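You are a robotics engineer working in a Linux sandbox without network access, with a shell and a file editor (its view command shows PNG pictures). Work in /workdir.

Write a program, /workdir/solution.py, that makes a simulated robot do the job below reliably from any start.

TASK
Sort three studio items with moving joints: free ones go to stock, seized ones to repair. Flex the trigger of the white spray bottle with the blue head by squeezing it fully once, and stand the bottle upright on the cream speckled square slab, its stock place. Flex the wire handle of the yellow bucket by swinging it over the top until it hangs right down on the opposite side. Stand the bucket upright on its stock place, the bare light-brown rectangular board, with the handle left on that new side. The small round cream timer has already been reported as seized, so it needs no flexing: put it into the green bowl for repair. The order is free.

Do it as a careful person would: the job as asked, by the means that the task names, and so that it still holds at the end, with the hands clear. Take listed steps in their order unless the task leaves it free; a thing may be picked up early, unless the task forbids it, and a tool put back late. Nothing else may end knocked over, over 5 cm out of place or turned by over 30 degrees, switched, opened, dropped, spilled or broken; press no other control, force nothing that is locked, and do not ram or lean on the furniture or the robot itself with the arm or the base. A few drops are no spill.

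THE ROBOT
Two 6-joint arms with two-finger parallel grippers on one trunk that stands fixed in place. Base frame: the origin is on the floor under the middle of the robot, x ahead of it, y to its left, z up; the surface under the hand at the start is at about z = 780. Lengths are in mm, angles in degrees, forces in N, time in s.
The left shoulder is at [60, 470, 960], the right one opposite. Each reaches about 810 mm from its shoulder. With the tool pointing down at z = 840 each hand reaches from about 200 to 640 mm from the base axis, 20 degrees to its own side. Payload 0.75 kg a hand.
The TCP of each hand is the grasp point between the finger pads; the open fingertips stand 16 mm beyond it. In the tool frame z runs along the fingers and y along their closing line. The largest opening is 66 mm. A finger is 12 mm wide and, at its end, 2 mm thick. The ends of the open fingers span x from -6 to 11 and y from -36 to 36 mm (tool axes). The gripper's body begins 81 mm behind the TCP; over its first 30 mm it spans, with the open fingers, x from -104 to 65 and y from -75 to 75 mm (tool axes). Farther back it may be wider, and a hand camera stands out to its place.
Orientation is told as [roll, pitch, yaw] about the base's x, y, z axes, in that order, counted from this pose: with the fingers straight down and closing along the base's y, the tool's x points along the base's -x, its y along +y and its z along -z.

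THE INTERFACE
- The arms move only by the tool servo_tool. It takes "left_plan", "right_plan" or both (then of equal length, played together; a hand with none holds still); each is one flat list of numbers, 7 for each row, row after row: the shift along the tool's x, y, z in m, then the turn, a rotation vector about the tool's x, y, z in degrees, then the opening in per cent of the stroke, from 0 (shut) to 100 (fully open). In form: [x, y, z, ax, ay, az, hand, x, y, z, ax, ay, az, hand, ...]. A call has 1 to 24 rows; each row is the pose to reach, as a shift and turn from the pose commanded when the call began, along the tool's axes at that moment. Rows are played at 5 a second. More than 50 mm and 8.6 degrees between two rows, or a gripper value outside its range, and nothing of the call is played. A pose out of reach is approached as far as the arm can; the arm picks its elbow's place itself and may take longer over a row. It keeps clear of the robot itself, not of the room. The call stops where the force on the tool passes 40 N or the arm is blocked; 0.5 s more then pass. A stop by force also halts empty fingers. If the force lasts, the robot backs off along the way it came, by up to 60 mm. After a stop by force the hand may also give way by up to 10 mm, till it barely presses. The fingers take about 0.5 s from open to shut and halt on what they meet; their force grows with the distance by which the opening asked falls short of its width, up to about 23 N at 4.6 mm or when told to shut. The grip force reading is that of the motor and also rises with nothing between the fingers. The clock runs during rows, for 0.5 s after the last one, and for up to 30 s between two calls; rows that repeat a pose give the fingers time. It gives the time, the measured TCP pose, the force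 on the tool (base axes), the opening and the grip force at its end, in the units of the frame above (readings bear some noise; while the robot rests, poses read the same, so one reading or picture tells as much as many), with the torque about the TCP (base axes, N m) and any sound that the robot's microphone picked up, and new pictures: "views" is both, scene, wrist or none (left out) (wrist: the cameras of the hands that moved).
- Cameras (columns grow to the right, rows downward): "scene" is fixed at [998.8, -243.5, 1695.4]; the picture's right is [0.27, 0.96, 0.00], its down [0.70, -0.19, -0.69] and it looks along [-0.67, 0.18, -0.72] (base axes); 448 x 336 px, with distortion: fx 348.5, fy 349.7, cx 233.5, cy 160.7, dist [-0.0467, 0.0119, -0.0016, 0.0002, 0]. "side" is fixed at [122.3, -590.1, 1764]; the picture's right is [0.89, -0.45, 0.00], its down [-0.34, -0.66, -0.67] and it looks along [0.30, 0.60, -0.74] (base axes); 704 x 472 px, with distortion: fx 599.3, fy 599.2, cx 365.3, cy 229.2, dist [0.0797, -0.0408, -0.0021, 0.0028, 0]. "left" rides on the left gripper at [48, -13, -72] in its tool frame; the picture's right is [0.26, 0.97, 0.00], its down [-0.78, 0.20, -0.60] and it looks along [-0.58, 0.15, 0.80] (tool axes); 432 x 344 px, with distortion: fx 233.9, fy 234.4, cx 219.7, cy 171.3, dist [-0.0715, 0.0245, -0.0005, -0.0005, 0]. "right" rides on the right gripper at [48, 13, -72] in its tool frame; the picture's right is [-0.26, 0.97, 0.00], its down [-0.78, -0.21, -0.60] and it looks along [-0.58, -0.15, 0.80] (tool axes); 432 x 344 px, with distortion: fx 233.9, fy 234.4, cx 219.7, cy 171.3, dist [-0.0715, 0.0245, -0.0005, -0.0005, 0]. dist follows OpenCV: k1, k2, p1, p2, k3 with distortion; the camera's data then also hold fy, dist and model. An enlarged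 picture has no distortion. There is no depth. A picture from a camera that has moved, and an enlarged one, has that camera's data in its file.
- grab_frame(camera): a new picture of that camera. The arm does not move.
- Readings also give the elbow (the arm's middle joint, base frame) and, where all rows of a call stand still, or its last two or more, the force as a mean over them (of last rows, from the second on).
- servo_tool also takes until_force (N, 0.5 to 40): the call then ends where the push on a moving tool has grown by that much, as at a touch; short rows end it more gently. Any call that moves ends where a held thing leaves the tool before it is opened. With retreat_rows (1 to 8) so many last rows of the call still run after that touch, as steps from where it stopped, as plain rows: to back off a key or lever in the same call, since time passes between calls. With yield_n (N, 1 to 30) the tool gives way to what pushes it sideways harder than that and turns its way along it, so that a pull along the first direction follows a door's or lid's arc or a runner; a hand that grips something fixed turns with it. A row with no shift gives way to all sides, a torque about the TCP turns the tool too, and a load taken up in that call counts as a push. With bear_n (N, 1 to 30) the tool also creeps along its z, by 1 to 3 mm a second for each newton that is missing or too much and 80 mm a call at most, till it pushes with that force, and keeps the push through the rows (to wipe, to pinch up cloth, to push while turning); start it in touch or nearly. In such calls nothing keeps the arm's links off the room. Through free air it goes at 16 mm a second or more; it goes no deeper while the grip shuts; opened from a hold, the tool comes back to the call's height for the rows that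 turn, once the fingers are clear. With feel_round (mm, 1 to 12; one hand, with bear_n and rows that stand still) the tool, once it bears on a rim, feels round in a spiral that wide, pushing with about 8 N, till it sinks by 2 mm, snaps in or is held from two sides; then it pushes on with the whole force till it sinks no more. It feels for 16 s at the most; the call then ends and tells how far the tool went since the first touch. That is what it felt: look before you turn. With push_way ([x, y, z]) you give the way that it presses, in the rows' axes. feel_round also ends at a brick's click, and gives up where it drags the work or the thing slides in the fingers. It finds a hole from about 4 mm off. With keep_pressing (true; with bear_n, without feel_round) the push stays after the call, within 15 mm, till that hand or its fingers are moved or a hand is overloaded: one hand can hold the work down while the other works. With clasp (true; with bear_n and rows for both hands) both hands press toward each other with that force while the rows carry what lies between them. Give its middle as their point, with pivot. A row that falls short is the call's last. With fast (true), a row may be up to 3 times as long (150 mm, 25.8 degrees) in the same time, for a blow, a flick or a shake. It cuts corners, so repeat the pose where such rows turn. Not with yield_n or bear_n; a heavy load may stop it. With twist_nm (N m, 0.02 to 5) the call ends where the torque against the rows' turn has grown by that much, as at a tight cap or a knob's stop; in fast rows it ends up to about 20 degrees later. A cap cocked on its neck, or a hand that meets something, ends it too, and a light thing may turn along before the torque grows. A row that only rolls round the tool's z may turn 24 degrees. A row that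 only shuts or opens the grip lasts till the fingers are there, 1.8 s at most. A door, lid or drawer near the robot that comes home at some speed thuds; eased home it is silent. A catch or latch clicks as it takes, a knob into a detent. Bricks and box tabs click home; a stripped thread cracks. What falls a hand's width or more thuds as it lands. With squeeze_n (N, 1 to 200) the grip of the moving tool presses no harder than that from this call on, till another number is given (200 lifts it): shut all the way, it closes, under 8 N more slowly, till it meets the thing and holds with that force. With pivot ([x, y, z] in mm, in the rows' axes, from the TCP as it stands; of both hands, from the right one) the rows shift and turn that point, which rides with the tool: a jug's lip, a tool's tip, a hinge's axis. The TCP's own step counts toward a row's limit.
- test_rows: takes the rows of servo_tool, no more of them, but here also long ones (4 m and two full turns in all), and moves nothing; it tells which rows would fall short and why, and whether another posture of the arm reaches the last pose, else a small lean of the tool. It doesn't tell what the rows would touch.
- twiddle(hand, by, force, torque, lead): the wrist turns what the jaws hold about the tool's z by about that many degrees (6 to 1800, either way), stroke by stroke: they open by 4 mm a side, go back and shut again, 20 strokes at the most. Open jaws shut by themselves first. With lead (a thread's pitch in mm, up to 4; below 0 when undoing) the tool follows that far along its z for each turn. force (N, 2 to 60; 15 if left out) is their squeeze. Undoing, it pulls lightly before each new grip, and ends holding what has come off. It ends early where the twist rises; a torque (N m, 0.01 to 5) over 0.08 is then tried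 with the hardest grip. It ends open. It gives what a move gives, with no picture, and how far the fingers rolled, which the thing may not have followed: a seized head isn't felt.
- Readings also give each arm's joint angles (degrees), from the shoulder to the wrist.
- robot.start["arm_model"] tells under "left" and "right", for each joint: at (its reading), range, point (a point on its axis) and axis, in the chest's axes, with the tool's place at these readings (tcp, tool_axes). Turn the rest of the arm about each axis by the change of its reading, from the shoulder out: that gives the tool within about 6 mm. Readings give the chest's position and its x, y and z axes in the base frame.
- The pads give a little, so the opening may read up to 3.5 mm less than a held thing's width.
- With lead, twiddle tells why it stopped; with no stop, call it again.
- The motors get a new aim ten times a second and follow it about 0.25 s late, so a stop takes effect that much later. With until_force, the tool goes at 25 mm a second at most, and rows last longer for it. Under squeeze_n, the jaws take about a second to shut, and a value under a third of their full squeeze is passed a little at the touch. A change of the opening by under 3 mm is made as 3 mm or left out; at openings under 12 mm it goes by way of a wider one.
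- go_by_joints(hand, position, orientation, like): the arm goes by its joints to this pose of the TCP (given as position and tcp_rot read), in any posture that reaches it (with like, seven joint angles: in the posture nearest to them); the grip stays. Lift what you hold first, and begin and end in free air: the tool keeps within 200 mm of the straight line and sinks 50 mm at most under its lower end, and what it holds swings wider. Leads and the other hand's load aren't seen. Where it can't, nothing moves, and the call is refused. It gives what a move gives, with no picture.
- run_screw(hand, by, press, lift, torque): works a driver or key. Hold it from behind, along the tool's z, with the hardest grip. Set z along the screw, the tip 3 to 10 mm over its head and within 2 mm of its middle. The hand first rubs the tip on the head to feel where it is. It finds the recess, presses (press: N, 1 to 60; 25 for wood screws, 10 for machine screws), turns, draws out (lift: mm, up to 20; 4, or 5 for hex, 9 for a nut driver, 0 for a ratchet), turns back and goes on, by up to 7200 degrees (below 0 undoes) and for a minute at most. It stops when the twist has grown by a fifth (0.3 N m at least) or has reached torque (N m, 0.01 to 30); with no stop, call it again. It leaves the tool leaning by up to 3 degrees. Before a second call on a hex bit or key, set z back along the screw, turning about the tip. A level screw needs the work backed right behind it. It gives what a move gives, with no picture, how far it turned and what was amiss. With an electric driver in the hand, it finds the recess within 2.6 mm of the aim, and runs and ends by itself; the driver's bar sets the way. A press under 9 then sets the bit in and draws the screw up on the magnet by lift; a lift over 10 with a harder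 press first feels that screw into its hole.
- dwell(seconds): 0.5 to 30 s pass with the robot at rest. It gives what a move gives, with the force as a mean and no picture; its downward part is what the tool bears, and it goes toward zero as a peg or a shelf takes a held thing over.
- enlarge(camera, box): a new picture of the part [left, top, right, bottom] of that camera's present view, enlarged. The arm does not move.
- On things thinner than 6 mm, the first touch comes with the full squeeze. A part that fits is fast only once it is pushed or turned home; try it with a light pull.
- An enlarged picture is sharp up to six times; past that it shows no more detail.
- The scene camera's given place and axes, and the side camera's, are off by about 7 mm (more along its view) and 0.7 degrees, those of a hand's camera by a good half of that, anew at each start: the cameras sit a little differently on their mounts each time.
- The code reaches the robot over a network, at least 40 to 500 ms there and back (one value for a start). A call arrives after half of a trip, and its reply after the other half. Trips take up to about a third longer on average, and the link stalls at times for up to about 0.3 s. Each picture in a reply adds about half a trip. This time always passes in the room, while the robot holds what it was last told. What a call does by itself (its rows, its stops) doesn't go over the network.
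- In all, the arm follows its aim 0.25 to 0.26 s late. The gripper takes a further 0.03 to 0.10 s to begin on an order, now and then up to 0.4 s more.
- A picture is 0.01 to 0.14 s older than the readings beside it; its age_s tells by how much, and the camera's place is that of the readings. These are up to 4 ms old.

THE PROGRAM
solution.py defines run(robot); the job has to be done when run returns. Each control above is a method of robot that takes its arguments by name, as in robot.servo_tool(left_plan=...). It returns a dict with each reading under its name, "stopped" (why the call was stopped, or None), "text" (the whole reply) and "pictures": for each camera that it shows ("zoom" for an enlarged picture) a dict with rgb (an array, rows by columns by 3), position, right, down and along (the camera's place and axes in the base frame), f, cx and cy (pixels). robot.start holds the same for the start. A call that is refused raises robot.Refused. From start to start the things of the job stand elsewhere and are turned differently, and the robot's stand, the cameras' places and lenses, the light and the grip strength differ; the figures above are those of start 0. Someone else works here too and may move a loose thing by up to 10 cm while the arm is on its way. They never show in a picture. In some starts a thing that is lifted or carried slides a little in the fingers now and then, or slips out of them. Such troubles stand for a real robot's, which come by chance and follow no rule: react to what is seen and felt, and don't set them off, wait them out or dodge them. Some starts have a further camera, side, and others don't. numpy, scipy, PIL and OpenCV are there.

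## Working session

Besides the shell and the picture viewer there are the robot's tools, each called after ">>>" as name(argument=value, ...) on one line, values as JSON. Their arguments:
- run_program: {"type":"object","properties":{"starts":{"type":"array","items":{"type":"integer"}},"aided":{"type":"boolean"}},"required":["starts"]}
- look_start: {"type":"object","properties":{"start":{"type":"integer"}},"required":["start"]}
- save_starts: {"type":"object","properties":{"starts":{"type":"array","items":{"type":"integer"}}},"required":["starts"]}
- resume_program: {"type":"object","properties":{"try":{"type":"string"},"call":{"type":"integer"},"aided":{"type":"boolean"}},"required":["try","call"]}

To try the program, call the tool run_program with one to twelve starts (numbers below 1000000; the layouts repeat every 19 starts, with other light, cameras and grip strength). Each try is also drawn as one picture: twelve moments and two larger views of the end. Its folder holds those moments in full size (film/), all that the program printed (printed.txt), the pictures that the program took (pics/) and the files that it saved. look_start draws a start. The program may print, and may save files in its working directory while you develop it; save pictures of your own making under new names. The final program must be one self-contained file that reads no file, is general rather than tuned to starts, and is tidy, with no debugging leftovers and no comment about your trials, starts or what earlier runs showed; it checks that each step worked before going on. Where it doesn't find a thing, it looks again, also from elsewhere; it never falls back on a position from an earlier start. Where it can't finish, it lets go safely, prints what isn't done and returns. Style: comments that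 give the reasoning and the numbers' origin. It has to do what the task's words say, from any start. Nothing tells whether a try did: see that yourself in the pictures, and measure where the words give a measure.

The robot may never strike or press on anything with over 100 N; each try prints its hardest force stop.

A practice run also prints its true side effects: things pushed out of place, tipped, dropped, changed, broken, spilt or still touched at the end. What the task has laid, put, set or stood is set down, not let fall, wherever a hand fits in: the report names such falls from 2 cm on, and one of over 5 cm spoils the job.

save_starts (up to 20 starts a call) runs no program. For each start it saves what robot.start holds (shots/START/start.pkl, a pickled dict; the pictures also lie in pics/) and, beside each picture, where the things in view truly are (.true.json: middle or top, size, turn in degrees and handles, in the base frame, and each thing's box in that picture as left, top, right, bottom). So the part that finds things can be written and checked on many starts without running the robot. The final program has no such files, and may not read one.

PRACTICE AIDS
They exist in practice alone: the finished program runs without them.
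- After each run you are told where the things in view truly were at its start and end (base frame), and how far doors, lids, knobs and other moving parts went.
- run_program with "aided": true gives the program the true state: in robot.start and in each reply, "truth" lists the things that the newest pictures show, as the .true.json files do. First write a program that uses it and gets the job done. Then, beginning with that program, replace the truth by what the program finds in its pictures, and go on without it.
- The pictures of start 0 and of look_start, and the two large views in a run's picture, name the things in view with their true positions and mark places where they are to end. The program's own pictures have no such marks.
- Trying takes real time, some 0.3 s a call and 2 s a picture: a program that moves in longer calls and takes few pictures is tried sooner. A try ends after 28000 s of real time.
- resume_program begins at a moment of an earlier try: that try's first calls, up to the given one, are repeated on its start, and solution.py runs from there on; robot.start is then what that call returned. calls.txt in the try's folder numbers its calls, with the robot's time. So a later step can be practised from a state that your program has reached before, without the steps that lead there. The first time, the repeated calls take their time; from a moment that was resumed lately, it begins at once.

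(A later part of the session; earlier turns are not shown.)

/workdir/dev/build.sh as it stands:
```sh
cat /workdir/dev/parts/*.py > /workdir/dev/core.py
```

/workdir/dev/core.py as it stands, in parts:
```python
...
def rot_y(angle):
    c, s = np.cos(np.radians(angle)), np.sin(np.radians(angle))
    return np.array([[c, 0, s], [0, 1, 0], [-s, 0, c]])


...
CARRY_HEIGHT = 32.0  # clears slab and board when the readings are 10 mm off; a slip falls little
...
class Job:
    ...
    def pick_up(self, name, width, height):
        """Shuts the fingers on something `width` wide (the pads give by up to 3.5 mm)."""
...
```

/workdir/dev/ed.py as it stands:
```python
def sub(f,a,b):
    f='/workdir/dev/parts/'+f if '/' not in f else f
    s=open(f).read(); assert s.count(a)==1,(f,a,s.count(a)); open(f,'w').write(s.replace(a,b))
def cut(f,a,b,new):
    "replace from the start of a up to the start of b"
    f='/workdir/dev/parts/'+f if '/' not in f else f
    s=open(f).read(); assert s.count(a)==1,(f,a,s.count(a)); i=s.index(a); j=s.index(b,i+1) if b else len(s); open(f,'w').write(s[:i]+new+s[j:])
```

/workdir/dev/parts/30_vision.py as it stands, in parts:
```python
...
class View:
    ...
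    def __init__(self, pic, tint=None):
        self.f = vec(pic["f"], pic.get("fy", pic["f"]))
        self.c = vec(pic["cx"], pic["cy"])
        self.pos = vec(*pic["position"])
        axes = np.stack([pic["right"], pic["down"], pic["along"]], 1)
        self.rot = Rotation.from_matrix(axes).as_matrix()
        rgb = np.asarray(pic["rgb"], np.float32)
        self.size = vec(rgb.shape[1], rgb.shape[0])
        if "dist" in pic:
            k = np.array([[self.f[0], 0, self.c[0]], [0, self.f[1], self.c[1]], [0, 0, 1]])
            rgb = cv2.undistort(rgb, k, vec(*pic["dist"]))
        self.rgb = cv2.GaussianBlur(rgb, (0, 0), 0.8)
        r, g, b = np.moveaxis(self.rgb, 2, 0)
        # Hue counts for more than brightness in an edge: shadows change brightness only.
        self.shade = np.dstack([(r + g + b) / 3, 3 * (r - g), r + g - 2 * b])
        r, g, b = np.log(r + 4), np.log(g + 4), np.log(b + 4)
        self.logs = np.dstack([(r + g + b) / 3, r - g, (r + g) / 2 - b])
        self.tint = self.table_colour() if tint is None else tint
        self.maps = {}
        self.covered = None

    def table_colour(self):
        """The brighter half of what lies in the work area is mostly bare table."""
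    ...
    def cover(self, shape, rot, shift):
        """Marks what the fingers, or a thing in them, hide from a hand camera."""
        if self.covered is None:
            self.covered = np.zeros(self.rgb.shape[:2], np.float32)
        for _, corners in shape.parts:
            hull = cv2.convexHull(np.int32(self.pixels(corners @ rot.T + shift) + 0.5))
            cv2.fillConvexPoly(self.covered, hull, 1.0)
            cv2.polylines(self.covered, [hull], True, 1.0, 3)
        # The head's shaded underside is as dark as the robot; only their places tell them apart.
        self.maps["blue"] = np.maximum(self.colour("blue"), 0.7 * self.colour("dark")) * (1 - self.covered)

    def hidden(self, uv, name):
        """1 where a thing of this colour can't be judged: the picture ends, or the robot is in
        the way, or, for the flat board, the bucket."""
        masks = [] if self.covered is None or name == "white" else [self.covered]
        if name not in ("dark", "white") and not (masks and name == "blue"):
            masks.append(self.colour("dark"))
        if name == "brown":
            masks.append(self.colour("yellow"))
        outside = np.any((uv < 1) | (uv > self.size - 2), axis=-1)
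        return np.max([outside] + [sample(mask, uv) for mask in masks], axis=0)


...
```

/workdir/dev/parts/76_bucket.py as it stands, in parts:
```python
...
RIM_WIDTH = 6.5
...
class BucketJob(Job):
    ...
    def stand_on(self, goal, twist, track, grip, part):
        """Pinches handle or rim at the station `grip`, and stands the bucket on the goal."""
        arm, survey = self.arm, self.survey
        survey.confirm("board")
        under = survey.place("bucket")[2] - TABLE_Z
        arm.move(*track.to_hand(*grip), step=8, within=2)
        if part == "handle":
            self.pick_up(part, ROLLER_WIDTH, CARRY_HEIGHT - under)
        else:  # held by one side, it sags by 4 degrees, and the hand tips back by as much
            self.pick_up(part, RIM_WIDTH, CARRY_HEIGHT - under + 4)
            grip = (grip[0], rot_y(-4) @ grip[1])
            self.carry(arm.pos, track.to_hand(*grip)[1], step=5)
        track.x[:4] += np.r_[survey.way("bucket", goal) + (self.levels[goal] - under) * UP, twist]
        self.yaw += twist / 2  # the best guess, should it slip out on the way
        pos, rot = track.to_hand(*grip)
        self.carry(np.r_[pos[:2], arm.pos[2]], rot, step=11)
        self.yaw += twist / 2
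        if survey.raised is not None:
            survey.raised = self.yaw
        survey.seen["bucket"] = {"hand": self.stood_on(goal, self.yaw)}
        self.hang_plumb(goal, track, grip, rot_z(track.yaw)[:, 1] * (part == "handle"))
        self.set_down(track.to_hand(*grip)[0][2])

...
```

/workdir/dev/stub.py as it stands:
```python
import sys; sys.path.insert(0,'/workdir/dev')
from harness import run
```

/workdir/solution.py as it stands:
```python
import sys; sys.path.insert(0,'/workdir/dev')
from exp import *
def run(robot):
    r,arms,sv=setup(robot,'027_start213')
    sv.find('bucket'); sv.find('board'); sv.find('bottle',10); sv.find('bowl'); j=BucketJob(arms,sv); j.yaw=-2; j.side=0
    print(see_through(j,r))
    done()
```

```bash
cd /workdir; d=$(ls -d runs/* | tail -1); cut -c1-170 $d/log.txt
```

```text
4 312s   sight scene bucket 0.91 [ 477.1 -283.6  780.6   -4.2] err [-6.9 -6.6]
6 312s   sight side bucket 0.82 [ 474.7 -274.5  780.5  -26.9] err [-9.3  2.5]
8 312s   sight scene board 0.87 [391.3 -34.  780.8   0.1] err [-8.7 -4. ]
12 312s   sight side board 0.61 [388.7 -23.  780.5   0.4] err [-11.3   7. ]
14 312s   sight scene bottle 0.71 [539.5 247.5 789.7  88.5] err [-8.  -3.5]
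18 312s   sight side bottle 0.61 [535.9 259.9 791.   88.4] err [-11.6   8.9]
20 312s   sight scene bowl 0.67 [341.  392.1 780.3  -0.6] err [-13.    0.1]
22 312s   sight side bowl 0.65 [338.3 404.  780.2  -2.4] err [-15.7  12. ]
24 312s confirm board True
26 312s   sight scene bucket 0.91 [ 477.1 -283.6  780.6   -6.1] err [-6.9 -6.6]
28 312s   sight side bucket 0.83 [ 474.7 -274.5  780.6  -24.4] err [-9.3  2.5]
29 336s travel right p [ 357.6 -234.6 1241. ] q [ 66.  -5.  81. -61.  93. -23.] gap 66.0 grip 0.1 F [ -5.  -12.3 -10. ]
30 336s   track bucket True [ 473.3 -285.6  777.1   -2.    -0.1   -0.     0.1] sup 0.47
30 336s match_handle 0 -2.0 [0.49, 1.0, -4.0]
```

```bash
cd /workdir/dev; python3 - <<'E'
from ed import *
sub('30_vision.py','''        self.covered = None

''','''        self.covered = np.zeros(rgb.shape[:2], np.float32)
        self.on_hand = False

''')
sub('30_vision.py','''        if self.covered is None:
            self.covered = np.zeros(self.rgb.shape[:2], np.float32)
''','''        self.on_hand = True
''')
sub('30_vision.py','''masks = [] if self.covered is None or name == "white" else [self.covered]''','''masks = [self.covered] if self.on_hand and name != "white" else []''')
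E
sh build.sh
```

```text
(no output)
```

>>> resume_program(try="027_start213", call=229, aided=true)

```text
start 213: the program ran to its end; ended at 429 s after 119 calls; force stops 0; side effects: none; picture: runs/034_start213/film.png
truly, at the start (base frame, mm): kitchen timer middle [393.0, 163.0, 797.0], turned -102.0 degrees; scrap bowl middle [353.0, 393.0, 806.0], turned -71.0 degrees; reclaim bucket handle middle [347.0, -290.0, 1018.0], turned to 93.0 degrees (shut 93.0, open -93.0); trigger of the water sprayer middle [570.0, 42.0, 939.0], turned to -0.0 degrees (shut 0.0, open 22.0); water sprayer middle [570.0, 13.0, 882.0], turned -90.0 degrees; kiln shelf middle [545.0, 250.0, 785.0], turned -4.0 degrees; reclaim bucket middle [480.0, -290.0, 912.0], turned -90.0 degrees; spare board middle [400.0, -30.0, 783.0], turned -90.0 degrees
truly, at the end (base frame, mm): kitchen timer middle [354.0, 389.0, 804.0], turned -73.0 degrees; scrap bowl middle [354.0, 392.0, 806.0], turned -71.0 degrees; reclaim bucket handle middle [524.0, -30.0, 1025.0], turned to -93.0 degrees (shut 93.0, open -93.0); trigger of the water sprayer middle [549.0, 293.0, 949.0], turned to -0.0 degrees (shut 0.0, open 22.0); water sprayer middle [548.0, 264.0, 892.0], turned -92.0 degrees; kiln shelf middle [545.0, 250.0, 785.0], turned -4.0 degrees; reclaim bucket middle [392.0, -28.0, 919.0], turned -91.0 degrees; spare board middle [400.0, -30.0, 783.0], turned -90.0 degrees; dial middle [354.0, 389.0, 835.0], turned to 0.1 degrees (shut 0.0, open 355.0)
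truly, parts that move: reclaim bucket handle turns from 93 (shut) to -93 (open) degrees: 93 at the start, -93 to 93 on the way, -93 at the end; trigger of the water sprayer turns from 0 (shut) to 22 (open) degrees: -0 at the start, -0 to -0 on the way, -0 at the end; dial turns from 0 (shut) to 355 (open) degrees: 0.1 at the start, 0.1 to 0.1 on the way, 0.1 at the end
True
```

```bash
cd /workdir; d=$(ls -d runs/* | tail -1); tail -n +14 $d/log.txt | cut -c1-170
```

```text
30 336s match_handle 0 -2.0 [0.48, 1.0, -4.0]
32 336s match_handle 1 -2.0 [0.75, -2.0, 93.0]
32 336s rim_plan right (array([ 38.6,  -5.5,  77.1,  -4.5, 103.3, 129.4]), array([ 475.9, -279.1,  780.6,   -2. ])) ('board', 0)
34 345s travel right p [ 331.5 -272.7 1156.4] q [ 39.  -5.  77.  -5. 104. 129.] gap 66.0 grip 0.2 F [ 1.7  2.8 -0.3]
35 345s   track bucket True [ 480.7 -281.1  779.2   -2.    -0.1   -0.     0. ] sup 0.57
37 347s   track bucket True [ 482.3 -281.6  778.7   -1.9   -0.    -0.4    0. ] sup 0.61
40 351s   track bucket True [ 482.6 -280.4  779.2   -2.     0.    -0.3    0. ] sup 0.63
40 351s close_in bucket err [-0.9 -1.7 -1.4]
42 351s confirm board True
45 359s fingers right (0,) {} p [ 353.2 -276.4 1014.4] q [ 36.  -4. 103.  -4.  76. 129.] gap 4.2 grip 32.7 F [1.3 1.9 6.3]
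46 359s   TRUE bucket [ 482. -277.  913.  -91.    0.]
49 364s picked ('rim', 6.5, np.float64(35.442051534508664)) p [ 353.1 -275.6 1048.5] q [ 36.  -4.  98.  -4.  82. 128.] gap 4.8 grip 32.8 F [  3.6   2.  -12. ]
50 364s   TRUE bucket [ 470. -277.  924.  -91.    7.]
56 377s   TRUE bucket [390. -21. 932. -91.   3.]
63 377s   sight scene board 0.57 [391.8 -34.  780.7   0.1] err [-8.2 -4. ]
67 377s   sight side board 0.34 [536.  -23.4 781.    1.2] err [136.    6.6]
67 377s confirm board True
71 377s hanging [-10.2   9.3   0.    2.2   3.7   0. ]
74 390s   TRUE bucket [388. -27. 936. -91.   2.]
81 390s   sight scene board 0.34 [388.6  90.7 780.9   2.4] err [-11.4 120.7]
85 390s   sight side board 0.34 [ 387.9 -130.5  780.8   -1.7] err [ -12.1 -100.5]
85 390s confirm board True
89 390s hanging [-6.3 -3.9  0.  -1.1  0.3  0. ]
91 403s STOP stopped in row 5 (right hand): the force on the tool changed by as much as was asked; the commanded pose now l
91 403s set_down level 1021.6 p [ 260.6  -23.6 1031.8] q [ 72.  26.  60. -14.  93. 163.] gap 4.8 grip 33.1 F [-3.  -8.  -5.9]
92 403s   TRUE bucket [390. -25. 922. -91.   1.]
93 406s fingers right (66.0,) {} p [ 260.2  -24.2 1031.9] q [ 72.  26.  60. -14.  93. 163.] gap 65.5 grip 0.0 F [-0.4  0.7 -0.1]
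94 406s   TRUE bucket [392. -28. 919. -91.   0.]
97 416s travel right p [ 300.7 -468.  1155.9] q [  0. -19.  91.   0. 109.   0.] gap 65.5 grip 0.1 F [11.7  1.1 10.2]
105 416s   sight scene board 0.33 [388.8  69.4 780.9   2.1] err [-11.2  99.4]
109 416s   sight side board 0.37 [ 386.3 -177.8  780.9   -1.8] err [ -13.7 -147.8]
109 416s confirm board True
111 416s   sight scene bucket 0.76 [379.1 -34.1 780.5   3.9] err [-12.9  -6.1]
113 416s   sight side bucket 0.84 [377.6 -19.9 780.5   6.6] err [-14.4   8.1]
115 416s   sight scene bucket 0.83 [382.7 -34.1 787.9   2.9] err [-9.3 -6.1]
117 416s   sight side bucket 0.83 [380.9 -23.5 787.3   2. ] err [-11.1   4.5]
119 416s match_handle 1 -2.0 [0.78, -2.0, 93.0]
```

```bash
cd /workdir/dev; python3 - <<'E'
from ed import *
sub('76_bucket.py','''        else:  # held by one side, it sags by 4 degrees, and the hand tips back by as much
            self.pick_up(part, RIM_WIDTH, CARRY_HEIGHT - under + 4)
            grip = (grip[0], rot_y(-4) @ grip[1])''','''        else:  # held by one side, it sags by 5 degrees: the hand lifts more, and tips back
            self.pick_up(part, RIM_WIDTH, CARRY_HEIGHT - under + 12)
            grip = (grip[0], rot_y(-5) @ grip[1])''')
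E
sh build.sh; cp stub.py ../solution.py
```

```text
(no output)
```

>>> run_program(starts=[312,313,314,316,317,318,319,320,321,322,305,307], aided=true)

```text
start 312: the program ran to its end; ended at 260 s after 258 calls; force stops 0; side effects: none; picture: runs/035_start312/film.png
truly, at the start (base frame, mm): kitchen timer middle [363.0, 283.0, 797.0], turned 42.0 degrees; scrap bowl middle [445.0, 443.0, 806.0], turned 1.0 degrees; reclaim bucket handle middle [347.0, -240.0, 1018.0], turned to 93.0 degrees (shut 93.0, open -93.0); trigger of the water sprayer middle [570.0, 92.0, 939.0], turned to -0.0 degrees (shut 0.0, open 22.0); water sprayer middle [570.0, 63.0, 882.0], turned -90.0 degrees; kiln shelf middle [510.0, 270.0, 785.0], turned -90.0 degrees; reclaim bucket middle [480.0, -240.0, 912.0], turned -90.0 degrees; spare board middle [400.0, 20.0, 783.0], turned -90.0 degrees; dial middle [363.0, 283.0, 828.0], turned to 0.0 degrees (shut 0.0, open 355.0)
truly, at the end (base frame, mm): kitchen timer middle [446.0, 445.0, 804.0], turned 71.0 degrees; scrap bowl middle [445.0, 443.0, 806.0], turned 1.0 degrees; reclaim bucket handle middle [517.0, -52.0, 1025.0], turned to -93.0 degrees (shut 93.0, open -93.0); trigger of the water sprayer middle [510.0, 320.0, 949.0], turned to -0.0 degrees (shut 0.0, open 22.0); water sprayer middle [510.0, 291.0, 892.0], turned -91.0 degrees; kiln shelf middle [510.0, 270.0, 785.0], turned -90.0 degrees; reclaim bucket middle [403.0, 16.0, 919.0], turned -121.0 degrees; spare board middle [400.0, 20.0, 783.0], turned -90.0 degrees; dial middle [446.0, 445.0, 835.0], turned to 0.0 degrees (shut 0.0, open 355.0)
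truly, parts that move: reclaim bucket handle turns from 93 (shut) to -93 (open) degrees: 93 at the start, -93 to 93 on the way, -93 at the end; trigger of the water sprayer turns from 0 (shut) to 22 (open) degrees: -0 at the start, -0 to 22 on the way, -0 at the end; dial turns from 0 (shut) to 355 (open) degrees: 0 at the start, 0 to 0 on the way, 0 at the end
done: timer into the bowl
done: spray bottle flexed and on the slab
done: bucket handle swung over and bucket on the board

start 313: the program ran to its end; ended at 417 s after 344 calls; force stops 0; side effects: none; picture: runs/035_start313/film.png
truly, at the start (base frame, mm): kitchen timer middle [273.0, 227.0, 797.0], turned 109.0 degrees; scrap bowl middle [302.0, 491.0, 806.0], turned 40.0 degrees; reclaim bucket handle middle [297.0, -240.0, 1018.0], turned to 93.0 degrees (shut 93.0, open -93.0); trigger of the water sprayer middle [520.0, 92.0, 939.0], turned to -0.0 degrees (shut 0.0, open 22.0); water sprayer middle [520.0, 63.0, 882.0], turned -90.0 degrees; kiln shelf middle [494.0, 289.0, 785.0], turned 87.0 degrees; reclaim bucket middle [430.0, -240.0, 912.0], turned -90.0 degrees; spare board middle [350.0, 20.0, 783.0], turned -90.0 degrees; dial middle [273.0, 227.0, 828.0], turned to 0.0 degrees (shut 0.0, open 355.0); pat of clay middle [553.0, -496.0, 800.0], turned -2.0 degrees; pat of clay middle [553.0, -400.0, 800.0], turned -90.0 degrees
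truly, at the end (base frame, mm): kitchen timer middle [307.0, 490.0, 804.0], turned 150.0 degrees; scrap bowl middle [303.0, 491.0, 806.0], turned 40.0 degrees; reclaim bucket handle middle [475.0, -13.0, 1025.0], turned to -93.0 degrees (shut 93.0, open -93.0); trigger of the water sprayer middle [501.0, 328.0, 949.0], turned to -0.0 degrees (shut 0.0, open 22.0); water sprayer middle [497.0, 299.0, 892.0], turned -98.0 degrees; kiln shelf middle [494.0, 289.0, 785.0], turned 87.0 degrees; reclaim bucket middle [347.0, 24.0, 919.0], turned -106.0 degrees; spare board middle [350.0, 20.0, 783.0], turned -90.0 degrees; dial middle [307.0, 490.0, 835.0], turned to 0.0 degrees (shut 0.0, open 355.0); pat of clay middle [553.0, -496.0, 800.0], turned -2.0 degrees; pat of clay middle [553.0, -400.0, 800.0], turned -90.0 degrees
truly, parts that move: reclaim bucket handle turns from 93 (shut) to -93 (open) degrees: 93 at the start, -93 to 93 on the way, -93 at the end; trigger of the water sprayer turns from 0 (shut) to 22 (open) degrees: -0 at the start, -0 to 22 on the way, -0 at the end; dial turns from 0 (shut) to 355 (open) degrees: 0 at the start, 0 to 0 on the way, 0 at the end
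timer into the bowl: the timer is no longer where it was; looking again
done: timer into the bowl
done: spray bottle flexed and on the slab
done: bucket handle swung over and bucket on the board

start 314: the program ran to its end; ended at 641 s after 634 calls; force stops 0; side effects: mister tipped; mister was dropped, not set down; picture: runs/035_start314/film.png
truly, at the start (base frame, mm): kitchen timer middle [373.0, 285.0, 797.0], turned 162.0 degrees; scrap bowl middle [339.0, 500.0, 806.0], turned -101.0 degrees; reclaim bucket handle middle [297.0, -240.0, 1018.0], turned to 93.0 degrees (shut 93.0, open -93.0); trigger of the water sprayer middle [520.0, 92.0, 939.0], turned to -0.0 degrees (shut 0.0, open 22.0); water sprayer middle [520.0, 63.0, 882.0], turned -90.0 degrees; kiln shelf middle [527.0, 269.0, 785.0], turned 94.0 degrees; reclaim bucket middle [430.0, -240.0, 912.0], turned -90.0 degrees; spare board middle [350.0, 20.0, 783.0], turned -90.0 degrees; dial middle [373.0, 285.0, 828.0], turned to 0.0 degrees (shut 0.0, open 355.0); pat of clay middle [553.0, -496.0, 800.0], turned -2.0 degrees; pat of clay middle [553.0, -400.0, 800.0], turned -90.0 degrees
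truly, at the end (base frame, mm): kitchen timer middle [339.0, 504.0, 804.0], turned -163.0 degrees; scrap bowl middle [339.0, 500.0, 806.0], turned -101.0 degrees; reclaim bucket handle middle [466.0, -42.0, 1025.0], turned to -93.0 degrees (shut 93.0, open -93.0); trigger of the water sprayer middle [744.0, 362.0, 798.0], turned to -0.0 degrees (shut 0.0, open 22.0); water sprayer middle [695.0, 322.0, 810.0], turned -77.0 degrees; kiln shelf middle [527.0, 272.0, 785.0], turned 93.0 degrees; reclaim bucket middle [354.0, 28.0, 919.0], turned -122.0 degrees; spare board middle [350.0, 20.0, 783.0], turned -90.0 degrees; dial middle [339.0, 504.0, 835.0], turned to 0.0 degrees (shut 0.0, open 355.0); pat of clay middle [553.0, -496.0, 800.0], turned -2.0 degrees; pat of clay middle [553.0, -400.0, 800.0], turned -90.0 degrees
truly, parts that move: reclaim bucket handle turns from 93 (shut) to -93 (open) degrees: 93 at the start, -93 to 93 on the way, -93 at the end; trigger of the water sprayer turns from 0 (shut) to 22 (open) degrees: -0 at the start, -0 to 22 on the way, -0 at the end; dial turns from 0 (shut) to 355 (open) degrees: 0 at the start, 0 to 0 on the way, 0 at the end
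done: timer into the bowl
spray bottle flexed and on the slab: the load came to rest too high; looking again
the load came to rest too high
spray bottle flexed and on the slab: the bottle is not to be seen; looking again
spray bottle flexed and on the slab: the bottle is not to be seen; looking again
spray bottle flexed and on the slab: the bottle is not to be seen; looking again
spray bottle flexed and on the slab: the bottle is not to be seen; looking again
spray bottle flexed and on the slab: the bottle is not to be seen; looking again
NOT done: spray bottle flexed and on the slab
done: bucket handle swung over and bucket on the board

start 316: the program ran to its end; ended at 767 s after 636 calls; force stops 0; side effects: mister tipped; picture: runs/035_start316/film.png
truly, at the start (base frame, mm): kitchen timer middle [272.0, 221.0, 797.0], turned 138.0 degrees; scrap bowl middle [300.0, 360.0, 806.0], turned -90.0 degrees; reclaim bucket handle middle [297.0, -240.0, 1018.0], turned to 93.0 degrees (shut 93.0, open -93.0); trigger of the water sprayer middle [531.0, 71.0, 939.0], turned to -0.0 degrees (shut 0.0, open 22.0); water sprayer middle [528.0, 42.0, 882.0], turned -97.0 degrees; kiln shelf middle [499.0, 316.0, 785.0], turned 175.0 degrees; reclaim bucket middle [430.0, -240.0, 912.0], turned -90.0 degrees; spare board middle [350.0, 20.0, 783.0], turned -90.0 degrees; dial middle [272.0, 221.0, 828.0], turned to 0.0 degrees (shut 0.0, open 355.0); pat of clay middle [553.0, -496.0, 800.0], turned -2.0 degrees; pat of clay middle [553.0, -400.0, 800.0], turned -90.0 degrees
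truly, at the end (base frame, mm): kitchen timer middle [304.0, 361.0, 804.0], turned 165.0 degrees; scrap bowl middle [300.0, 360.0, 806.0], turned -90.0 degrees; reclaim bucket handle middle [479.0, -21.0, 1025.0], turned to -93.0 degrees (shut 93.0, open -93.0); trigger of the water sprayer middle [626.0, 95.0, 805.0], turned to -0.0 degrees (shut 0.0, open 22.0); water sprayer middle [572.0, 60.0, 811.0], turned -84.0 degrees; kiln shelf middle [499.0, 316.0, 785.0], turned 175.0 degrees; reclaim bucket middle [352.0, 17.0, 919.0], turned -107.0 degrees; spare board middle [350.0, 20.0, 783.0], turned -90.0 degrees; dial middle [304.0, 361.0, 835.0], turned to 0.0 degrees (shut 0.0, open 355.0); pat of clay middle [553.0, -496.0, 800.0], turned -2.0 degrees; pat of clay middle [553.0, -400.0, 800.0], turned -90.0 degrees
truly, parts that move: reclaim bucket handle turns from 93 (shut) to -93 (open) degrees: 93 at the start, -93 to 93 on the way, -93 at the end; trigger of the water sprayer turns from 0 (shut) to 22 (open) degrees: -0 at the start, -0 to 22 on the way, -0 at the end; dial turns from 0 (shut) to 355 (open) degrees: 0 at the start, 0 to 0 on the way, 0 at the end; left table drawer slides from 0 (shut) to 330 (open) mm: 0 at the start, 0 to 0 on the way, 0 at the end
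done: timer into the bowl
spray bottle flexed and on the slab: the load came to rest too high; looking again
the load came to rest too high
spray bottle flexed and on the slab: the bottle is not to be seen; looking again
spray bottle flexed and on the slab: the bottle is not to be seen; looking again
spray bottle flexed and on the slab: the bottle is not to be seen; looking again
spray bottle flexed and on the slab: the bottle is not to be seen; looking again
spray bottle flexed and on the slab: the bottle is not to be seen; looking again
NOT done: spray bottle flexed and on the slab
done: bucket handle swung over and bucket on the board

start 317: the program ran to its end; ended at 304 s after 306 calls; force stops 0; side effects: none; picture: runs/035_start317/film.png
truly, at the start (base frame, mm): kitchen timer middle [307.0, 208.0, 797.0], turned 171.0 degrees; scrap bowl middle [287.0, 426.0, 806.0], turned 15.0 degrees; reclaim bucket handle middle [297.0, -240.0, 1018.0], turned to 93.0 degrees (shut 93.0, open -93.0); trigger of the water sprayer middle [520.0, 92.0, 939.0], turned to -0.0 degrees (shut 0.0, open 22.0); water sprayer middle [520.0, 63.0, 882.0], turned -90.0 degrees; kiln shelf middle [534.0, 284.0, 785.0], turned -174.0 degrees; reclaim bucket middle [430.0, -240.0, 912.0], turned -90.0 degrees; spare board middle [350.0, 20.0, 783.0], turned -90.0 degrees; dial middle [307.0, 208.0, 828.0], turned to 0.0 degrees (shut 0.0, open 355.0); pat of clay middle [553.0, -496.0, 800.0], turned -2.0 degrees; pat of clay middle [553.0, -400.0, 800.0], turned -90.0 degrees
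truly, at the end (base frame, mm): kitchen timer middle [285.0, 423.0, 804.0], turned -152.0 degrees; scrap bowl middle [287.0, 426.0, 806.0], turned 15.0 degrees; reclaim bucket handle middle [465.0, -49.0, 1025.0], turned to -93.0 degrees (shut 93.0, open -93.0); trigger of the water sprayer middle [533.0, 322.0, 949.0], turned to -0.0 degrees (shut 0.0, open 22.0); water sprayer middle [534.0, 292.0, 892.0], turned -88.0 degrees; kiln shelf middle [533.0, 284.0, 785.0], turned -174.0 degrees; reclaim bucket middle [350.0, 17.0, 919.0], turned -120.0 degrees; spare board middle [350.0, 20.0, 783.0], turned -90.0 degrees; dial middle [285.0, 423.0, 835.0], turned to 0.0 degrees (shut 0.0, open 355.0); pat of clay middle [553.0, -496.0, 800.0], turned -2.0 degrees; pat of clay middle [553.0, -400.0, 800.0], turned -90.0 degrees
truly, parts that move: reclaim bucket handle turns from 93 (shut) to -93 (open) degrees: 93 at the start, -93 to 93 on the way, -93 at the end; trigger of the water sprayer turns from 0 (shut) to 22 (open) degrees: -0 at the start, -0 to 22 on the way, -0 at the end; dial turns from 0 (shut) to 355 (open) degrees: 0 at the start, 0 to 0 on the way, 0 at the end
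done: timer into the bowl
done: spray bottle flexed and on the slab
done: bucket handle swung over and bucket on the board

start 318: the program ran to its end; ended at 718 s after 660 calls; force stops 0; side effects: none; picture: runs/035_start318/film.png
truly, at the start (base frame, mm): kitchen timer middle [300.0, 164.0, 797.0], turned -68.0 degrees; scrap bowl middle [350.0, 310.0, 806.0], turned -90.0 degrees; reclaim bucket handle middle [347.0, -290.0, 1018.0], turned to 93.0 degrees (shut 93.0, open -93.0); trigger of the water sprayer middle [570.0, 42.0, 939.0], turned to -0.0 degrees (shut 0.0, open 22.0); water sprayer middle [570.0, 13.0, 882.0], turned -90.0 degrees; kiln shelf middle [554.0, 264.0, 785.0], turned 83.0 degrees; reclaim bucket middle [480.0, -290.0, 912.0], turned -90.0 degrees; spare board middle [400.0, -30.0, 783.0], turned -90.0 degrees
truly, at the end (base frame, mm): kitchen timer middle [353.0, 307.0, 804.0], turned -43.0 degrees; scrap bowl middle [350.0, 310.0, 806.0], turned -90.0 degrees; reclaim bucket handle middle [477.0, -291.0, 1158.0], turned to 3.4 degrees (shut 93.0, open -93.0); trigger of the water sprayer middle [559.0, 302.0, 949.0], turned to -0.0 degrees (shut 0.0, open 22.0); water sprayer middle [556.0, 273.0, 892.0], turned -97.0 degrees; kiln shelf middle [554.0, 264.0, 785.0], turned 83.0 degrees; reclaim bucket middle [484.0, -287.0, 912.0], turned -60.0 degrees; spare board middle [400.0, -30.0, 783.0], turned -90.0 degrees; dial middle [353.0, 307.0, 835.0], turned to -0.0 degrees (shut 0.0, open 355.0)
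truly, parts that move: reclaim bucket handle turns from 93 (shut) to -93 (open) degrees: 93 at the start, -5.9 to 93 on the way, 3.4 at the end; trigger of the water sprayer turns from 0 (shut) to 22 (open) degrees: -0 at the start, -0 to 22 on the way, -0 at the end; dial turns from 0 (shut) to 355 (open) degrees: 0 at the start, 0 to 0.6 on the way, -0 at the end
done: timer into the bowl
spray bottle flexed and on the slab: the bottle clings to the fingers; looking again
done: spray bottle flexed and on the slab
bucket handle swung over and bucket on the board: the load came to rest too high; looking again
bucket handle swung over and bucket on the board: the load came to rest too high; looking again
bucket handle swung over and bucket on the board: the hand does not settle at the bucket; looking again
bucket handle swung over and bucket on the board: the load came to rest too high; looking again
bucket handle swung over and bucket on the board: the load came to rest too high; looking again
bucket handle swung over and bucket on the board: the load came to rest too high; looking again
NOT done: bucket handle swung over and bucket on the board

start 319: the program ran to its end; ended at 297 s after 301 calls; force stops 0; side effects: none; picture: runs/035_start319/film.png
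truly, at the start (base frame, mm): kitchen timer middle [298.0, 233.0, 797.0], turned -168.0 degrees; scrap bowl middle [326.0, 359.0, 806.0], turned -179.0 degrees; reclaim bucket handle middle [347.0, -240.0, 1018.0], turned to 93.0 degrees (shut 93.0, open -93.0); trigger of the water sprayer middle [570.0, 92.0, 939.0], turned to -0.0 degrees (shut 0.0, open 22.0); water sprayer middle [570.0, 63.0, 882.0], turned -90.0 degrees; kiln shelf middle [545.0, 307.0, 785.0], turned 91.0 degrees; reclaim bucket middle [480.0, -240.0, 912.0], turned -90.0 degrees; spare board middle [400.0, 20.0, 783.0], turned -90.0 degrees; dial middle [298.0, 233.0, 828.0], turned to 0.0 degrees (shut 0.0, open 355.0)
truly, at the end (base frame, mm): kitchen timer middle [326.0, 362.0, 804.0], turned -146.0 degrees; scrap bowl middle [326.0, 359.0, 806.0], turned -179.0 degrees; reclaim bucket handle middle [514.0, -37.0, 1025.0], turned to -93.0 degrees (shut 93.0, open -93.0); trigger of the water sprayer middle [546.0, 348.0, 949.0], turned to -0.0 degrees (shut 0.0, open 22.0); water sprayer middle [546.0, 318.0, 892.0], turned -90.0 degrees; kiln shelf middle [545.0, 307.0, 785.0], turned 91.0 degrees; reclaim bucket middle [397.0, 27.0, 919.0], turned -118.0 degrees; spare board middle [400.0, 20.0, 783.0], turned -90.0 degrees; dial middle [326.0, 362.0, 835.0], turned to 0.0 degrees (shut 0.0, open 355.0)
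truly, parts that move: reclaim bucket handle turns from 93 (shut) to -93 (open) degrees: 93 at the start, -93 to 93 on the way, -93 at the end; trigger of the water sprayer turns from 0 (shut) to 22 (open) degrees: -0 at the start, -0 to 22 on the way, -0 at the end; dial turns from 0 (shut) to 355 (open) degrees: 0 at the start, 0 to 0 on the way, 0 at the end
done: timer into the bowl
done: spray bottle flexed and on the slab
done: bucket handle swung over and bucket on the board

start 320: the program ran to its end; ended at 546 s after 443 calls; force stops 0; side effects: none; picture: runs/035_start320/film.png
truly, at the start (base frame, mm): kitchen timer middle [368.0, 312.0, 797.0], turned -6.0 degrees; scrap bowl middle [432.0, 467.0, 806.0], turned 168.0 degrees; reclaim bucket handle middle [347.0, -240.0, 1018.0], turned to 93.0 degrees (shut 93.0, open -93.0); trigger of the water sprayer middle [570.0, 92.0, 939.0], turned to -0.0 degrees (shut 0.0, open 22.0); water sprayer middle [570.0, 63.0, 882.0], turned -90.0 degrees; kiln shelf middle [510.0, 270.0, 785.0], turned -90.0 degrees; reclaim bucket middle [480.0, -240.0, 912.0], turned -90.0 degrees; spare board middle [400.0, 20.0, 783.0], turned -90.0 degrees; dial middle [368.0, 312.0, 828.0], turned to 0.0 degrees (shut 0.0, open 355.0)
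truly, at the end (base frame, mm): kitchen timer middle [434.0, 466.0, 804.0], turned 19.0 degrees; scrap bowl middle [434.0, 467.0, 806.0], turned 168.0 degrees; reclaim bucket handle middle [515.0, -39.0, 1025.0], turned to -93.0 degrees (shut 93.0, open -93.0); trigger of the water sprayer middle [518.0, 311.0, 949.0], turned to -0.0 degrees (shut 0.0, open 22.0); water sprayer middle [520.0, 281.0, 892.0], turned -85.0 degrees; kiln shelf middle [510.0, 270.0, 785.0], turned -90.0 degrees; reclaim bucket middle [397.0, 23.0, 919.0], turned -118.0 degrees; spare board middle [400.0, 20.0, 783.0], turned -90.0 degrees; dial middle [434.0, 466.0, 835.0], turned to 0.0 degrees (shut 0.0, open 355.0)
truly, parts that move: reclaim bucket handle turns from 93 (shut) to -93 (open) degrees: 93 at the start, -93 to 93 on the way, -93 at the end; trigger of the water sprayer turns from 0 (shut) to 22 (open) degrees: -0 at the start, -0 to 22 on the way, -0 at the end; dial turns from 0 (shut) to 355 (open) degrees: 0 at the start, 0 to 0 on the way, 0 at the end
timer into the bowl: the bowl is no longer where it was; looking again
done: timer into the bowl
done: spray bottle flexed and on the slab
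done: bucket handle swung over and bucket on the board

start 321: the program ran to its end; ended at 424 s after 338 calls; force stops 0; side effects: none; picture: runs/035_start321/film.png
truly, at the start (base frame, mm): kitchen timer middle [303.0, 239.0, 797.0], turned 11.0 degrees; scrap bowl middle [282.0, 376.0, 806.0], turned 154.0 degrees; reclaim bucket handle middle [297.0, -240.0, 1018.0], turned to 93.0 degrees (shut 93.0, open -93.0); trigger of the water sprayer middle [520.0, 92.0, 939.0], turned to -0.0 degrees (shut 0.0, open 22.0); water sprayer middle [520.0, 63.0, 882.0], turned -90.0 degrees; kiln shelf middle [511.0, 278.0, 785.0], turned -1.0 degrees; reclaim bucket middle [430.0, -240.0, 912.0], turned -90.0 degrees; spare board middle [350.0, 20.0, 783.0], turned -90.0 degrees; dial middle [303.0, 239.0, 828.0], turned to 0.0 degrees (shut 0.0, open 355.0); pat of clay middle [553.0, -496.0, 800.0], turned -2.0 degrees; pat of clay middle [553.0, -400.0, 800.0], turned -90.0 degrees
truly, at the end (base frame, mm): kitchen timer middle [282.0, 375.0, 804.0], turned 39.0 degrees; scrap bowl middle [282.0, 376.0, 806.0], turned 154.0 degrees; reclaim bucket handle middle [461.0, -57.0, 1025.0], turned to -93.0 degrees (shut 93.0, open -93.0); trigger of the water sprayer middle [511.0, 325.0, 949.0], turned to -0.0 degrees (shut 0.0, open 22.0); water sprayer middle [511.0, 296.0, 892.0], turned -90.0 degrees; kiln shelf middle [511.0, 278.0, 785.0], turned -1.0 degrees; reclaim bucket middle [352.0, 18.0, 919.0], turned -124.0 degrees; spare board middle [350.0, 20.0, 783.0], turned -90.0 degrees; dial middle [282.0, 375.0, 835.0], turned to 0.0 degrees (shut 0.0, open 355.0); pat of clay middle [553.0, -496.0, 800.0], turned -2.0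 degrees; pat of clay middle [553.0, -400.0, 800.0], turned -90.0 degrees
truly, parts that move: reclaim bucket handle turns from 93 (shut) to -93 (open) degrees: 93 at the start, -93 to 93 on the way, -93 at the end; trigger of the water sprayer turns from 0 (shut) to 22 (open) degrees: -0 at the start, -0 to 22 on the way, -0 at the end; dial turns from 0 (shut) to 355 (open) degrees: 0 at the start, 0 to 0 on the way, 0 at the end
timer into the bowl: the left arm was stopped: stopped in row 13 (left hand): the held thing left the tool; the commanded pose is now the measured one; looking again
done: timer into the bowl
done: spray bottle flexed and on the slab
done: bucket handle swung over and bucket on the board

start 322: the program ran to its end; ended at 281 s after 303 calls; force stops 0; side effects: none; picture: runs/035_start322/film.png
truly, at the start (base frame, mm): kitchen timer middle [330.0, 155.0, 797.0], turned 57.0 degrees; scrap bowl middle [399.0, 344.0, 806.0], turned 9.0 degrees; reclaim bucket handle middle [347.0, -390.0, 1018.0], turned to 93.0 degrees (shut 93.0, open -93.0); trigger of the water sprayer middle [570.0, -58.0, 939.0], turned to -0.0 degrees (shut 0.0, open 22.0); water sprayer middle [570.0, -87.0, 882.0], turned -90.0 degrees; kiln shelf middle [491.0, 144.0, 785.0], turned 175.0 degrees; reclaim bucket middle [480.0, -390.0, 912.0], turned -90.0 degrees; spare board middle [400.0, -130.0, 783.0], turned -90.0 degrees
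truly, at the end (base frame, mm): kitchen timer middle [400.0, 345.0, 804.0], turned 87.0 degrees; scrap bowl middle [400.0, 344.0, 806.0], turned 9.0 degrees; reclaim bucket handle middle [511.0, -208.0, 1025.0], turned to -93.0 degrees (shut 93.0, open -93.0); trigger of the water sprayer middle [455.0, 165.0, 949.0], turned to -0.0 degrees (shut 0.0, open 22.0); water sprayer middle [483.0, 156.0, 892.0], turned -19.0 degrees; kiln shelf middle [491.0, 144.0, 785.0], turned 175.0 degrees; reclaim bucket middle [401.0, -134.0, 919.0], turned -124.0 degrees; spare board middle [400.0, -130.0, 783.0], turned -90.0 degrees; dial middle [400.0, 345.0, 835.0], turned to 0.0 degrees (shut 0.0, open 355.0)
truly, parts that move: reclaim bucket handle turns from 93 (shut) to -93 (open) degrees: 93 at the start, -93 to 93 on the way, -93 at the end; trigger of the water sprayer turns from 0 (shut) to 22 (open) degrees: -0 at the start, -0 to 22 on the way, -0 at the end; dial turns from 0 (shut) to 355 (open) degrees: 0 at the start, 0 to 0 on the way, 0 at the end; left table drawer slides from 0 (shut) to 330 (open) mm: 0 at the start, 0 to 0 on the way, 0 at the end; right table drawer slides from 0 (shut) to 330 (open) mm: 0 at the start, 0 to 0 on the way, 0 at the end
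done: timer into the bowl
done: spray bottle flexed and on the slab
done: bucket handle swung over and bucket on the board

start 305: the program ran to its end; ended at 386 s after 363 calls; force stops 0; side effects: none; picture: runs/035_start305/film.png
truly, at the start (base frame, mm): kitchen timer middle [324.0, 93.0, 797.0], turned -142.0 degrees; scrap bowl middle [335.0, 275.0, 806.0], turned -120.0 degrees; reclaim bucket handle middle [347.0, -390.0, 1018.0], turned to 93.0 degrees (shut 93.0, open -93.0); trigger of the water sprayer middle [570.0, -58.0, 939.0], turned to -0.0 degrees (shut 0.0, open 22.0); water sprayer middle [570.0, -87.0, 882.0], turned -90.0 degrees; kiln shelf middle [540.0, 174.0, 785.0], turned -171.0 degrees; reclaim bucket middle [480.0, -390.0, 912.0], turned -90.0 degrees; spare board middle [400.0, -130.0, 783.0], turned -90.0 degrees
truly, at the end (base frame, mm): kitchen timer middle [339.0, 278.0, 804.0], turned -122.0 degrees; scrap bowl middle [335.0, 275.0, 806.0], turned -120.0 degrees; reclaim bucket handle middle [515.0, -200.0, 1025.0], turned to -93.0 degrees (shut 93.0, open -93.0); trigger of the water sprayer middle [542.0, 215.0, 949.0], turned to -0.0 degrees (shut 0.0, open 22.0); water sprayer middle [543.0, 185.0, 892.0], turned -88.0 degrees; kiln shelf middle [540.0, 174.0, 785.0], turned -171.0 degrees; reclaim bucket middle [398.0, -139.0, 919.0], turned -118.0 degrees; spare board middle [400.0, -130.0, 783.0], turned -90.0 degrees; dial middle [339.0, 278.0, 835.0], turned to 0.0 degrees (shut 0.0, open 355.0)
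truly, parts that move: reclaim bucket handle turns from 93 (shut) to -93 (open) degrees: 93 at the start, -93 to 93 on the way, -93 at the end; trigger of the water sprayer turns from 0 (shut) to 22 (open) degrees: -0 at the start, -0 to 22 on the way, -0 at the end; dial turns from 0 (shut) to 355 (open) degrees: 0 at the start, 0 to 0 on the way, 0 at the end
done: timer into the bowl
spray bottle flexed and on the slab: the trigger did not go to its stop; looking again
done: spray bottle flexed and on the slab
done: bucket handle swung over and bucket on the board

start 307: the program ran to its end; ended at 412 s after 388 calls; force stops 1, the hardest at 40 N; side effects: none; picture: runs/035_start307/film.png
truly, at the start (base frame, mm): kitchen timer middle [402.0, 219.0, 797.0], turned 73.0 degrees; scrap bowl middle [354.0, 460.0, 806.0], turned 117.0 degrees; reclaim bucket handle middle [347.0, -240.0, 1018.0], turned to 93.0 degrees (shut 93.0, open -93.0); trigger of the water sprayer middle [570.0, 92.0, 939.0], turned to -0.0 degrees (shut 0.0, open 22.0); water sprayer middle [570.0, 63.0, 882.0], turned -90.0 degrees; kiln shelf middle [553.0, 335.0, 785.0], turned -97.0 degrees; reclaim bucket middle [480.0, -240.0, 912.0], turned -90.0 degrees; spare board middle [400.0, 20.0, 783.0], turned -90.0 degrees; dial middle [402.0, 219.0, 828.0], turned to 0.0 degrees (shut 0.0, open 355.0)
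truly, at the end (base frame, mm): kitchen timer middle [356.0, 464.0, 804.0], turned 105.0 degrees; scrap bowl middle [354.0, 460.0, 806.0], turned 117.0 degrees; reclaim bucket handle middle [522.0, -44.0, 1025.0], turned to -93.0 degrees (shut 93.0, open -93.0); trigger of the water sprayer middle [548.0, 383.0, 949.0], turned to -0.0 degrees (shut 0.0, open 22.0); water sprayer middle [549.0, 354.0, 892.0], turned -88.0 degrees; kiln shelf middle [553.0, 335.0, 785.0], turned -97.0 degrees; reclaim bucket middle [404.0, 16.0, 919.0], turned -117.0 degrees; spare board middle [400.0, 20.0, 783.0], turned -90.0 degrees; dial middle [356.0, 464.0, 835.0], turned to 0.1 degrees (shut 0.0, open 355.0)
truly, parts that move: reclaim bucket handle turns from 93 (shut) to -93 (open) degrees: 93 at the start, -93 to 93 on the way, -93 at the end; trigger of the water sprayer turns from 0 (shut) to 22 (open) degrees: -0 at the start, -0 to 22 on the way, -0 at the end; dial turns from 0 (shut) to 355 (open) degrees: 0 at the start, 0 to 0.1 on the way, 0.1 at the end
timer into the bowl: the timer is no longer where it was; looking again
done: timer into the bowl
done: spray bottle flexed and on the slab
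bucket handle swung over and bucket on the board: the right arm was stopped: stopped in row 3 (right hand): the force on the tool passed its limit at 40 N (the readings are from after the stop); the commanded pose is now the measured one; looking again
done: bucket handle swung over and bucket on the board
```

```bash
cd /workdir; for s in 314 316; do echo == $s; grep -v "sight\|track" runs/035_start$s/log.txt | sed -n "/picked ('bottle/,/not to be seen/p" | head -24 | cut -c1-165; done; echo == 318;  grep -v "sight\|track\|follow" runs/035_start318/log.txt | sed -n "/picked ('handle/,\$p" | head -24 | cut -c1-165
```

```text
== 314
137 164s picked ('bottle', 30.0, 32.0) p [514.9  33.4 959.4] q [ 60.  43.  78.  78. -61. -61.] gap 30.6 grip 19.4 F [ 11.7 -20.4 -11.6]
138 164s   TRUE bottle [506.  58. 886. -90.  11.]
144 173s   TRUE bottle [511. 275. 895. -87.  13.]
145 173s confirm slab True
147 176s STOP stopped in row 3 (left hand): the force on the tool changed by as much as was asked; the commanded pose now li
148 177s STOP stopped in row 3 (left hand): the force on the tool changed by as much as was asked; the commanded pose now li
148 177s PRINT spray bottle flexed and on the slab: the load came to rest too high; looking again
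152 185s STOP stopped in row 4 (left hand): the force on the tool changed by as much as was asked; the commanded pose now li
153 186s STOP stopped in row 3 (left hand): the force on the tool changed by as much as was asked; the commanded pose now li
153 186s PRINT the load came to rest too high
154 188s fingers left (44.1,) {} p [515.2  34.  951.3] q [ 60.  44.  78.  78. -62. -61.] gap 44.0 grip 0.0 F [  7.1 -13.6  -4.4]
155 188s   TRUE bottle [501.  53. 885. -87.  11.]
159 203s travel left p [ 298.3  473.3 1158.1] q [ -1. -20.  92.   0. 108.  -1.] gap 44.1 grip 0.1 F [ 4.7 -0.2  3.6]
160 203s   TRUE bottle [502.  56. 885. -94.   9.]
161 203s confirm slab True
170 222s travel left p [383.5  26.6 945.9] q [ 74.  38.  92.  85. -74. -50.] gap 44.1 grip 0.2 F [-3.3  5.9  5.2]
182 232s close_in bottle err [-0.6  1.5 -1.5]
185 237s fingers left (0,) {} p [506.2  31.6 931.6] q [ 60.  43.  82.  79. -56. -59.] gap 27.9 grip 20.0 F [-5.3  8.4  1.9]
188 241s picked ('bottle', 30.0, 32.0) p [505.8  32.  964.9] q [ 60.  39.  82.  81. -55. -64.] gap 28.6 grip 20.0 F [  0.4  -0.6 -12.1]
189 241s   TRUE bottle [512.  56. 912. -95.   4.]
191 245s   TRUE bottle [521. 277. 914. -95.   5.]
192 245s confirm slab True
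194 250s STOP stopped in row 12 (left hand): the force on the tool changed by as much as was asked; the commanded pose now l
194 250s set_down level 942.9 p [518.4 252.9 942.7] q [ 38.  21. 125.  42. -54. -25.] gap 28.6 grip 20.1 F [ 0.3 -0.5 -3.4]
== 316
136 197s picked ('bottle', 30.0, 32.0) p [517.1  18.2 959.3] q [ 59.  43.  80.  72. -55. -58.] gap 30.9 grip 22.9 F [ 11.4 -22.1  -6.6]
137 197s   TRUE bottle [ 510.   40.  885. -101.   14.]
140 204s   TRUE bottle [467. 313. 893. -74.  23.]
141 204s confirm slab True
143 209s STOP stopped in row 4 (left hand): the force on the tool changed by as much as was asked; the commanded pose now li
144 211s STOP stopped in row 5 (left hand): the force on the tool changed by as much as was asked; the commanded pose now li
144 211s PRINT spray bottle flexed and on the slab: the load came to rest too high; looking again
149 222s STOP stopped in row 4 (left hand): the force on the tool changed by as much as was asked; the commanded pose now li
150 224s STOP stopped in row 4 (left hand): the force on the tool changed by as much as was asked; the commanded pose now li
150 224s PRINT the load came to rest too high
151 226s fingers left (43.4,) {} p [519.9  19.1 952.2] q [ 58.  44.  80.  71. -56. -57.] gap 43.5 grip 0.0 F [ 2.6 -1.8 -0.7]
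152 226s   TRUE bottle [572.  60. 811. -84.  90.]
156 242s travel left p [ 296.6  470.2 1160. ] q [ -0. -20.  91.   0. 109.  -0.] gap 43.5 grip 0.1 F [ 3.8 -0.1  0.5]
158 242s confirm slab True
167 255s travel left p [ 206.5  326.8 1159.8] q [ 44. -19.  91.  -0. 119.  -0.] gap 43.5 grip 0.0 F [-4.8  5.8 -9.3]
180 270s travel left p [ 300.1  469.7 1156.7] q [ -0. -19.  91.   0. 109.  -1.] gap 43.5 grip 0.1 F [-10.6  -1.   -8.9]
181 272s travel right p [ 203.8 -327.  1161.7] q [ 45. -20.  91.  -0. 119.   0.] gap 66.0 grip 0.0 F [-3.1 -4.9 -5.9]
194 287s travel right p [ 301.3 -465.2 1158.8] q [  1. -19.  90.   0. 109.   1.] gap 66.0 grip 0.1 F [-10.    0.7 -10.3]
195 288s travel left p [ 261.6  417.9 1161.3] q [ 15. -19.  90.  -0. 119.  -0.] gap 43.5 grip 0.1 F [ 0.3  2.3 -1.8]
208 302s travel left p [ 298.9  469.2 1157.1] q [  0. -19.  91.   0. 110.  -0.] gap 43.5 grip 0.0 F [ 2.3 -1.5  8.8]
209 304s travel right p [ 262.2 -418.2 1159.1] q [ 14. -19.  91.   0. 118.  -0.] gap 66.0 grip 0.0 F [12.4  1.6  7.9]
222 317s travel right p [ 298.5 -469.7 1158.9] q [ -0. -19.  91.   0. 109.   0.] gap 66.0 grip 0.1 F [ 3.2  1.3 -3.5]
222 317s PRINT spray bottle flexed and on the slab: the bottle is not to be seen; looking again
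== 318
231 256s picked ('handle', 18.0, np.float64(32.46800202988584)) p [ 473.6 -278.5 1184.5] q [  10.   -2.   82.   39.   69. -109.] gap 16.5 grip 25.2 F [-15.   -0.5 -1
232 256s   TRUE bucket [ 475. -284.  945.  -85.    2.]
237 266s   TRUE bucket [ 392.  -38.  922. -121.    1.]
237 266s   TRUE handle [-1.4]
238 266s confirm board True
242 266s hanging [ -5.3 -13.9   0.   -1.8   0.9   0. ]
245 271s   TRUE bucket [ 393.  -33.  921. -121.    1.]
246 271s confirm board True
250 271s hanging [-3.  -6.   0.  -0.5  0.7  0. ]
252 276s STOP stopped in row 8 (right hand): the force on the tool changed by as much as was asked; the commanded pose now l
253 277s STOP stopped in row 3 (right hand): the force on the tool changed by as much as was asked; the commanded pose now l
253 277s PRINT bucket handle swung over and bucket on the board: the load came to rest too high; looking again
258 288s STOP stopped in row 8 (right hand): the force on the tool changed by as much as was asked; the commanded pose now l
258 288s set_down level 1152.2 p [ 475.2 -277.7 1152. ] q [  10.   -2.   88.   41.   65. -113.] gap 16.8 grip 24.7 F [4.9 1.1 5. ]
259 288s   TRUE bucket [ 477. -292.  913.  -86.    0.]
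260 290s fingers right (30.8,) {} p [ 475.4 -277.4 1153. ] q [  10.   -2.   88.   42.   65. -114.] gap 30.7 grip 0.0 F [5.2 0.5 5. ]
263 297s travel right p [ 301.7 -469.8 1158.4] q [ -0. -19.  90.   0. 109.  -1.] gap 30.7 grip 0.0 F [10.7  0.   9.1]
265 297s confirm board True
271 308s travel right p [ 360.8 -264.5 1237.9] q [ 62. -12.  89. 121. -87.  -9.] gap 65.7 grip 0.0 F [ -2.9 -10.6 -10. ]
272 308s match_handle 0 -33.38309022250799 [0.79, 8.62, 4.0]
272 308s plan ('right', (array([ 479.8, -293. ,  779.5,    8.6]), 1, -15, -35, 'board', -45))
274 317s travel right p [ 357.2 -268.4 1238. ] q [ 61. -17.  94. -57.  80. -30.] gap 65.7 grip 0.0 F [6.7 9.8 7.8]
281 323s close_in bucket err [0.2 0.8 1.3]
288 330s fingers right (30.0,) {} p [ 473.  -274.4 1184. ] q [ 39. -13. 107. -64.  37. -30.] gap 29.7 grip 0.0 F [-5.6 -2.6 -0.7]
```

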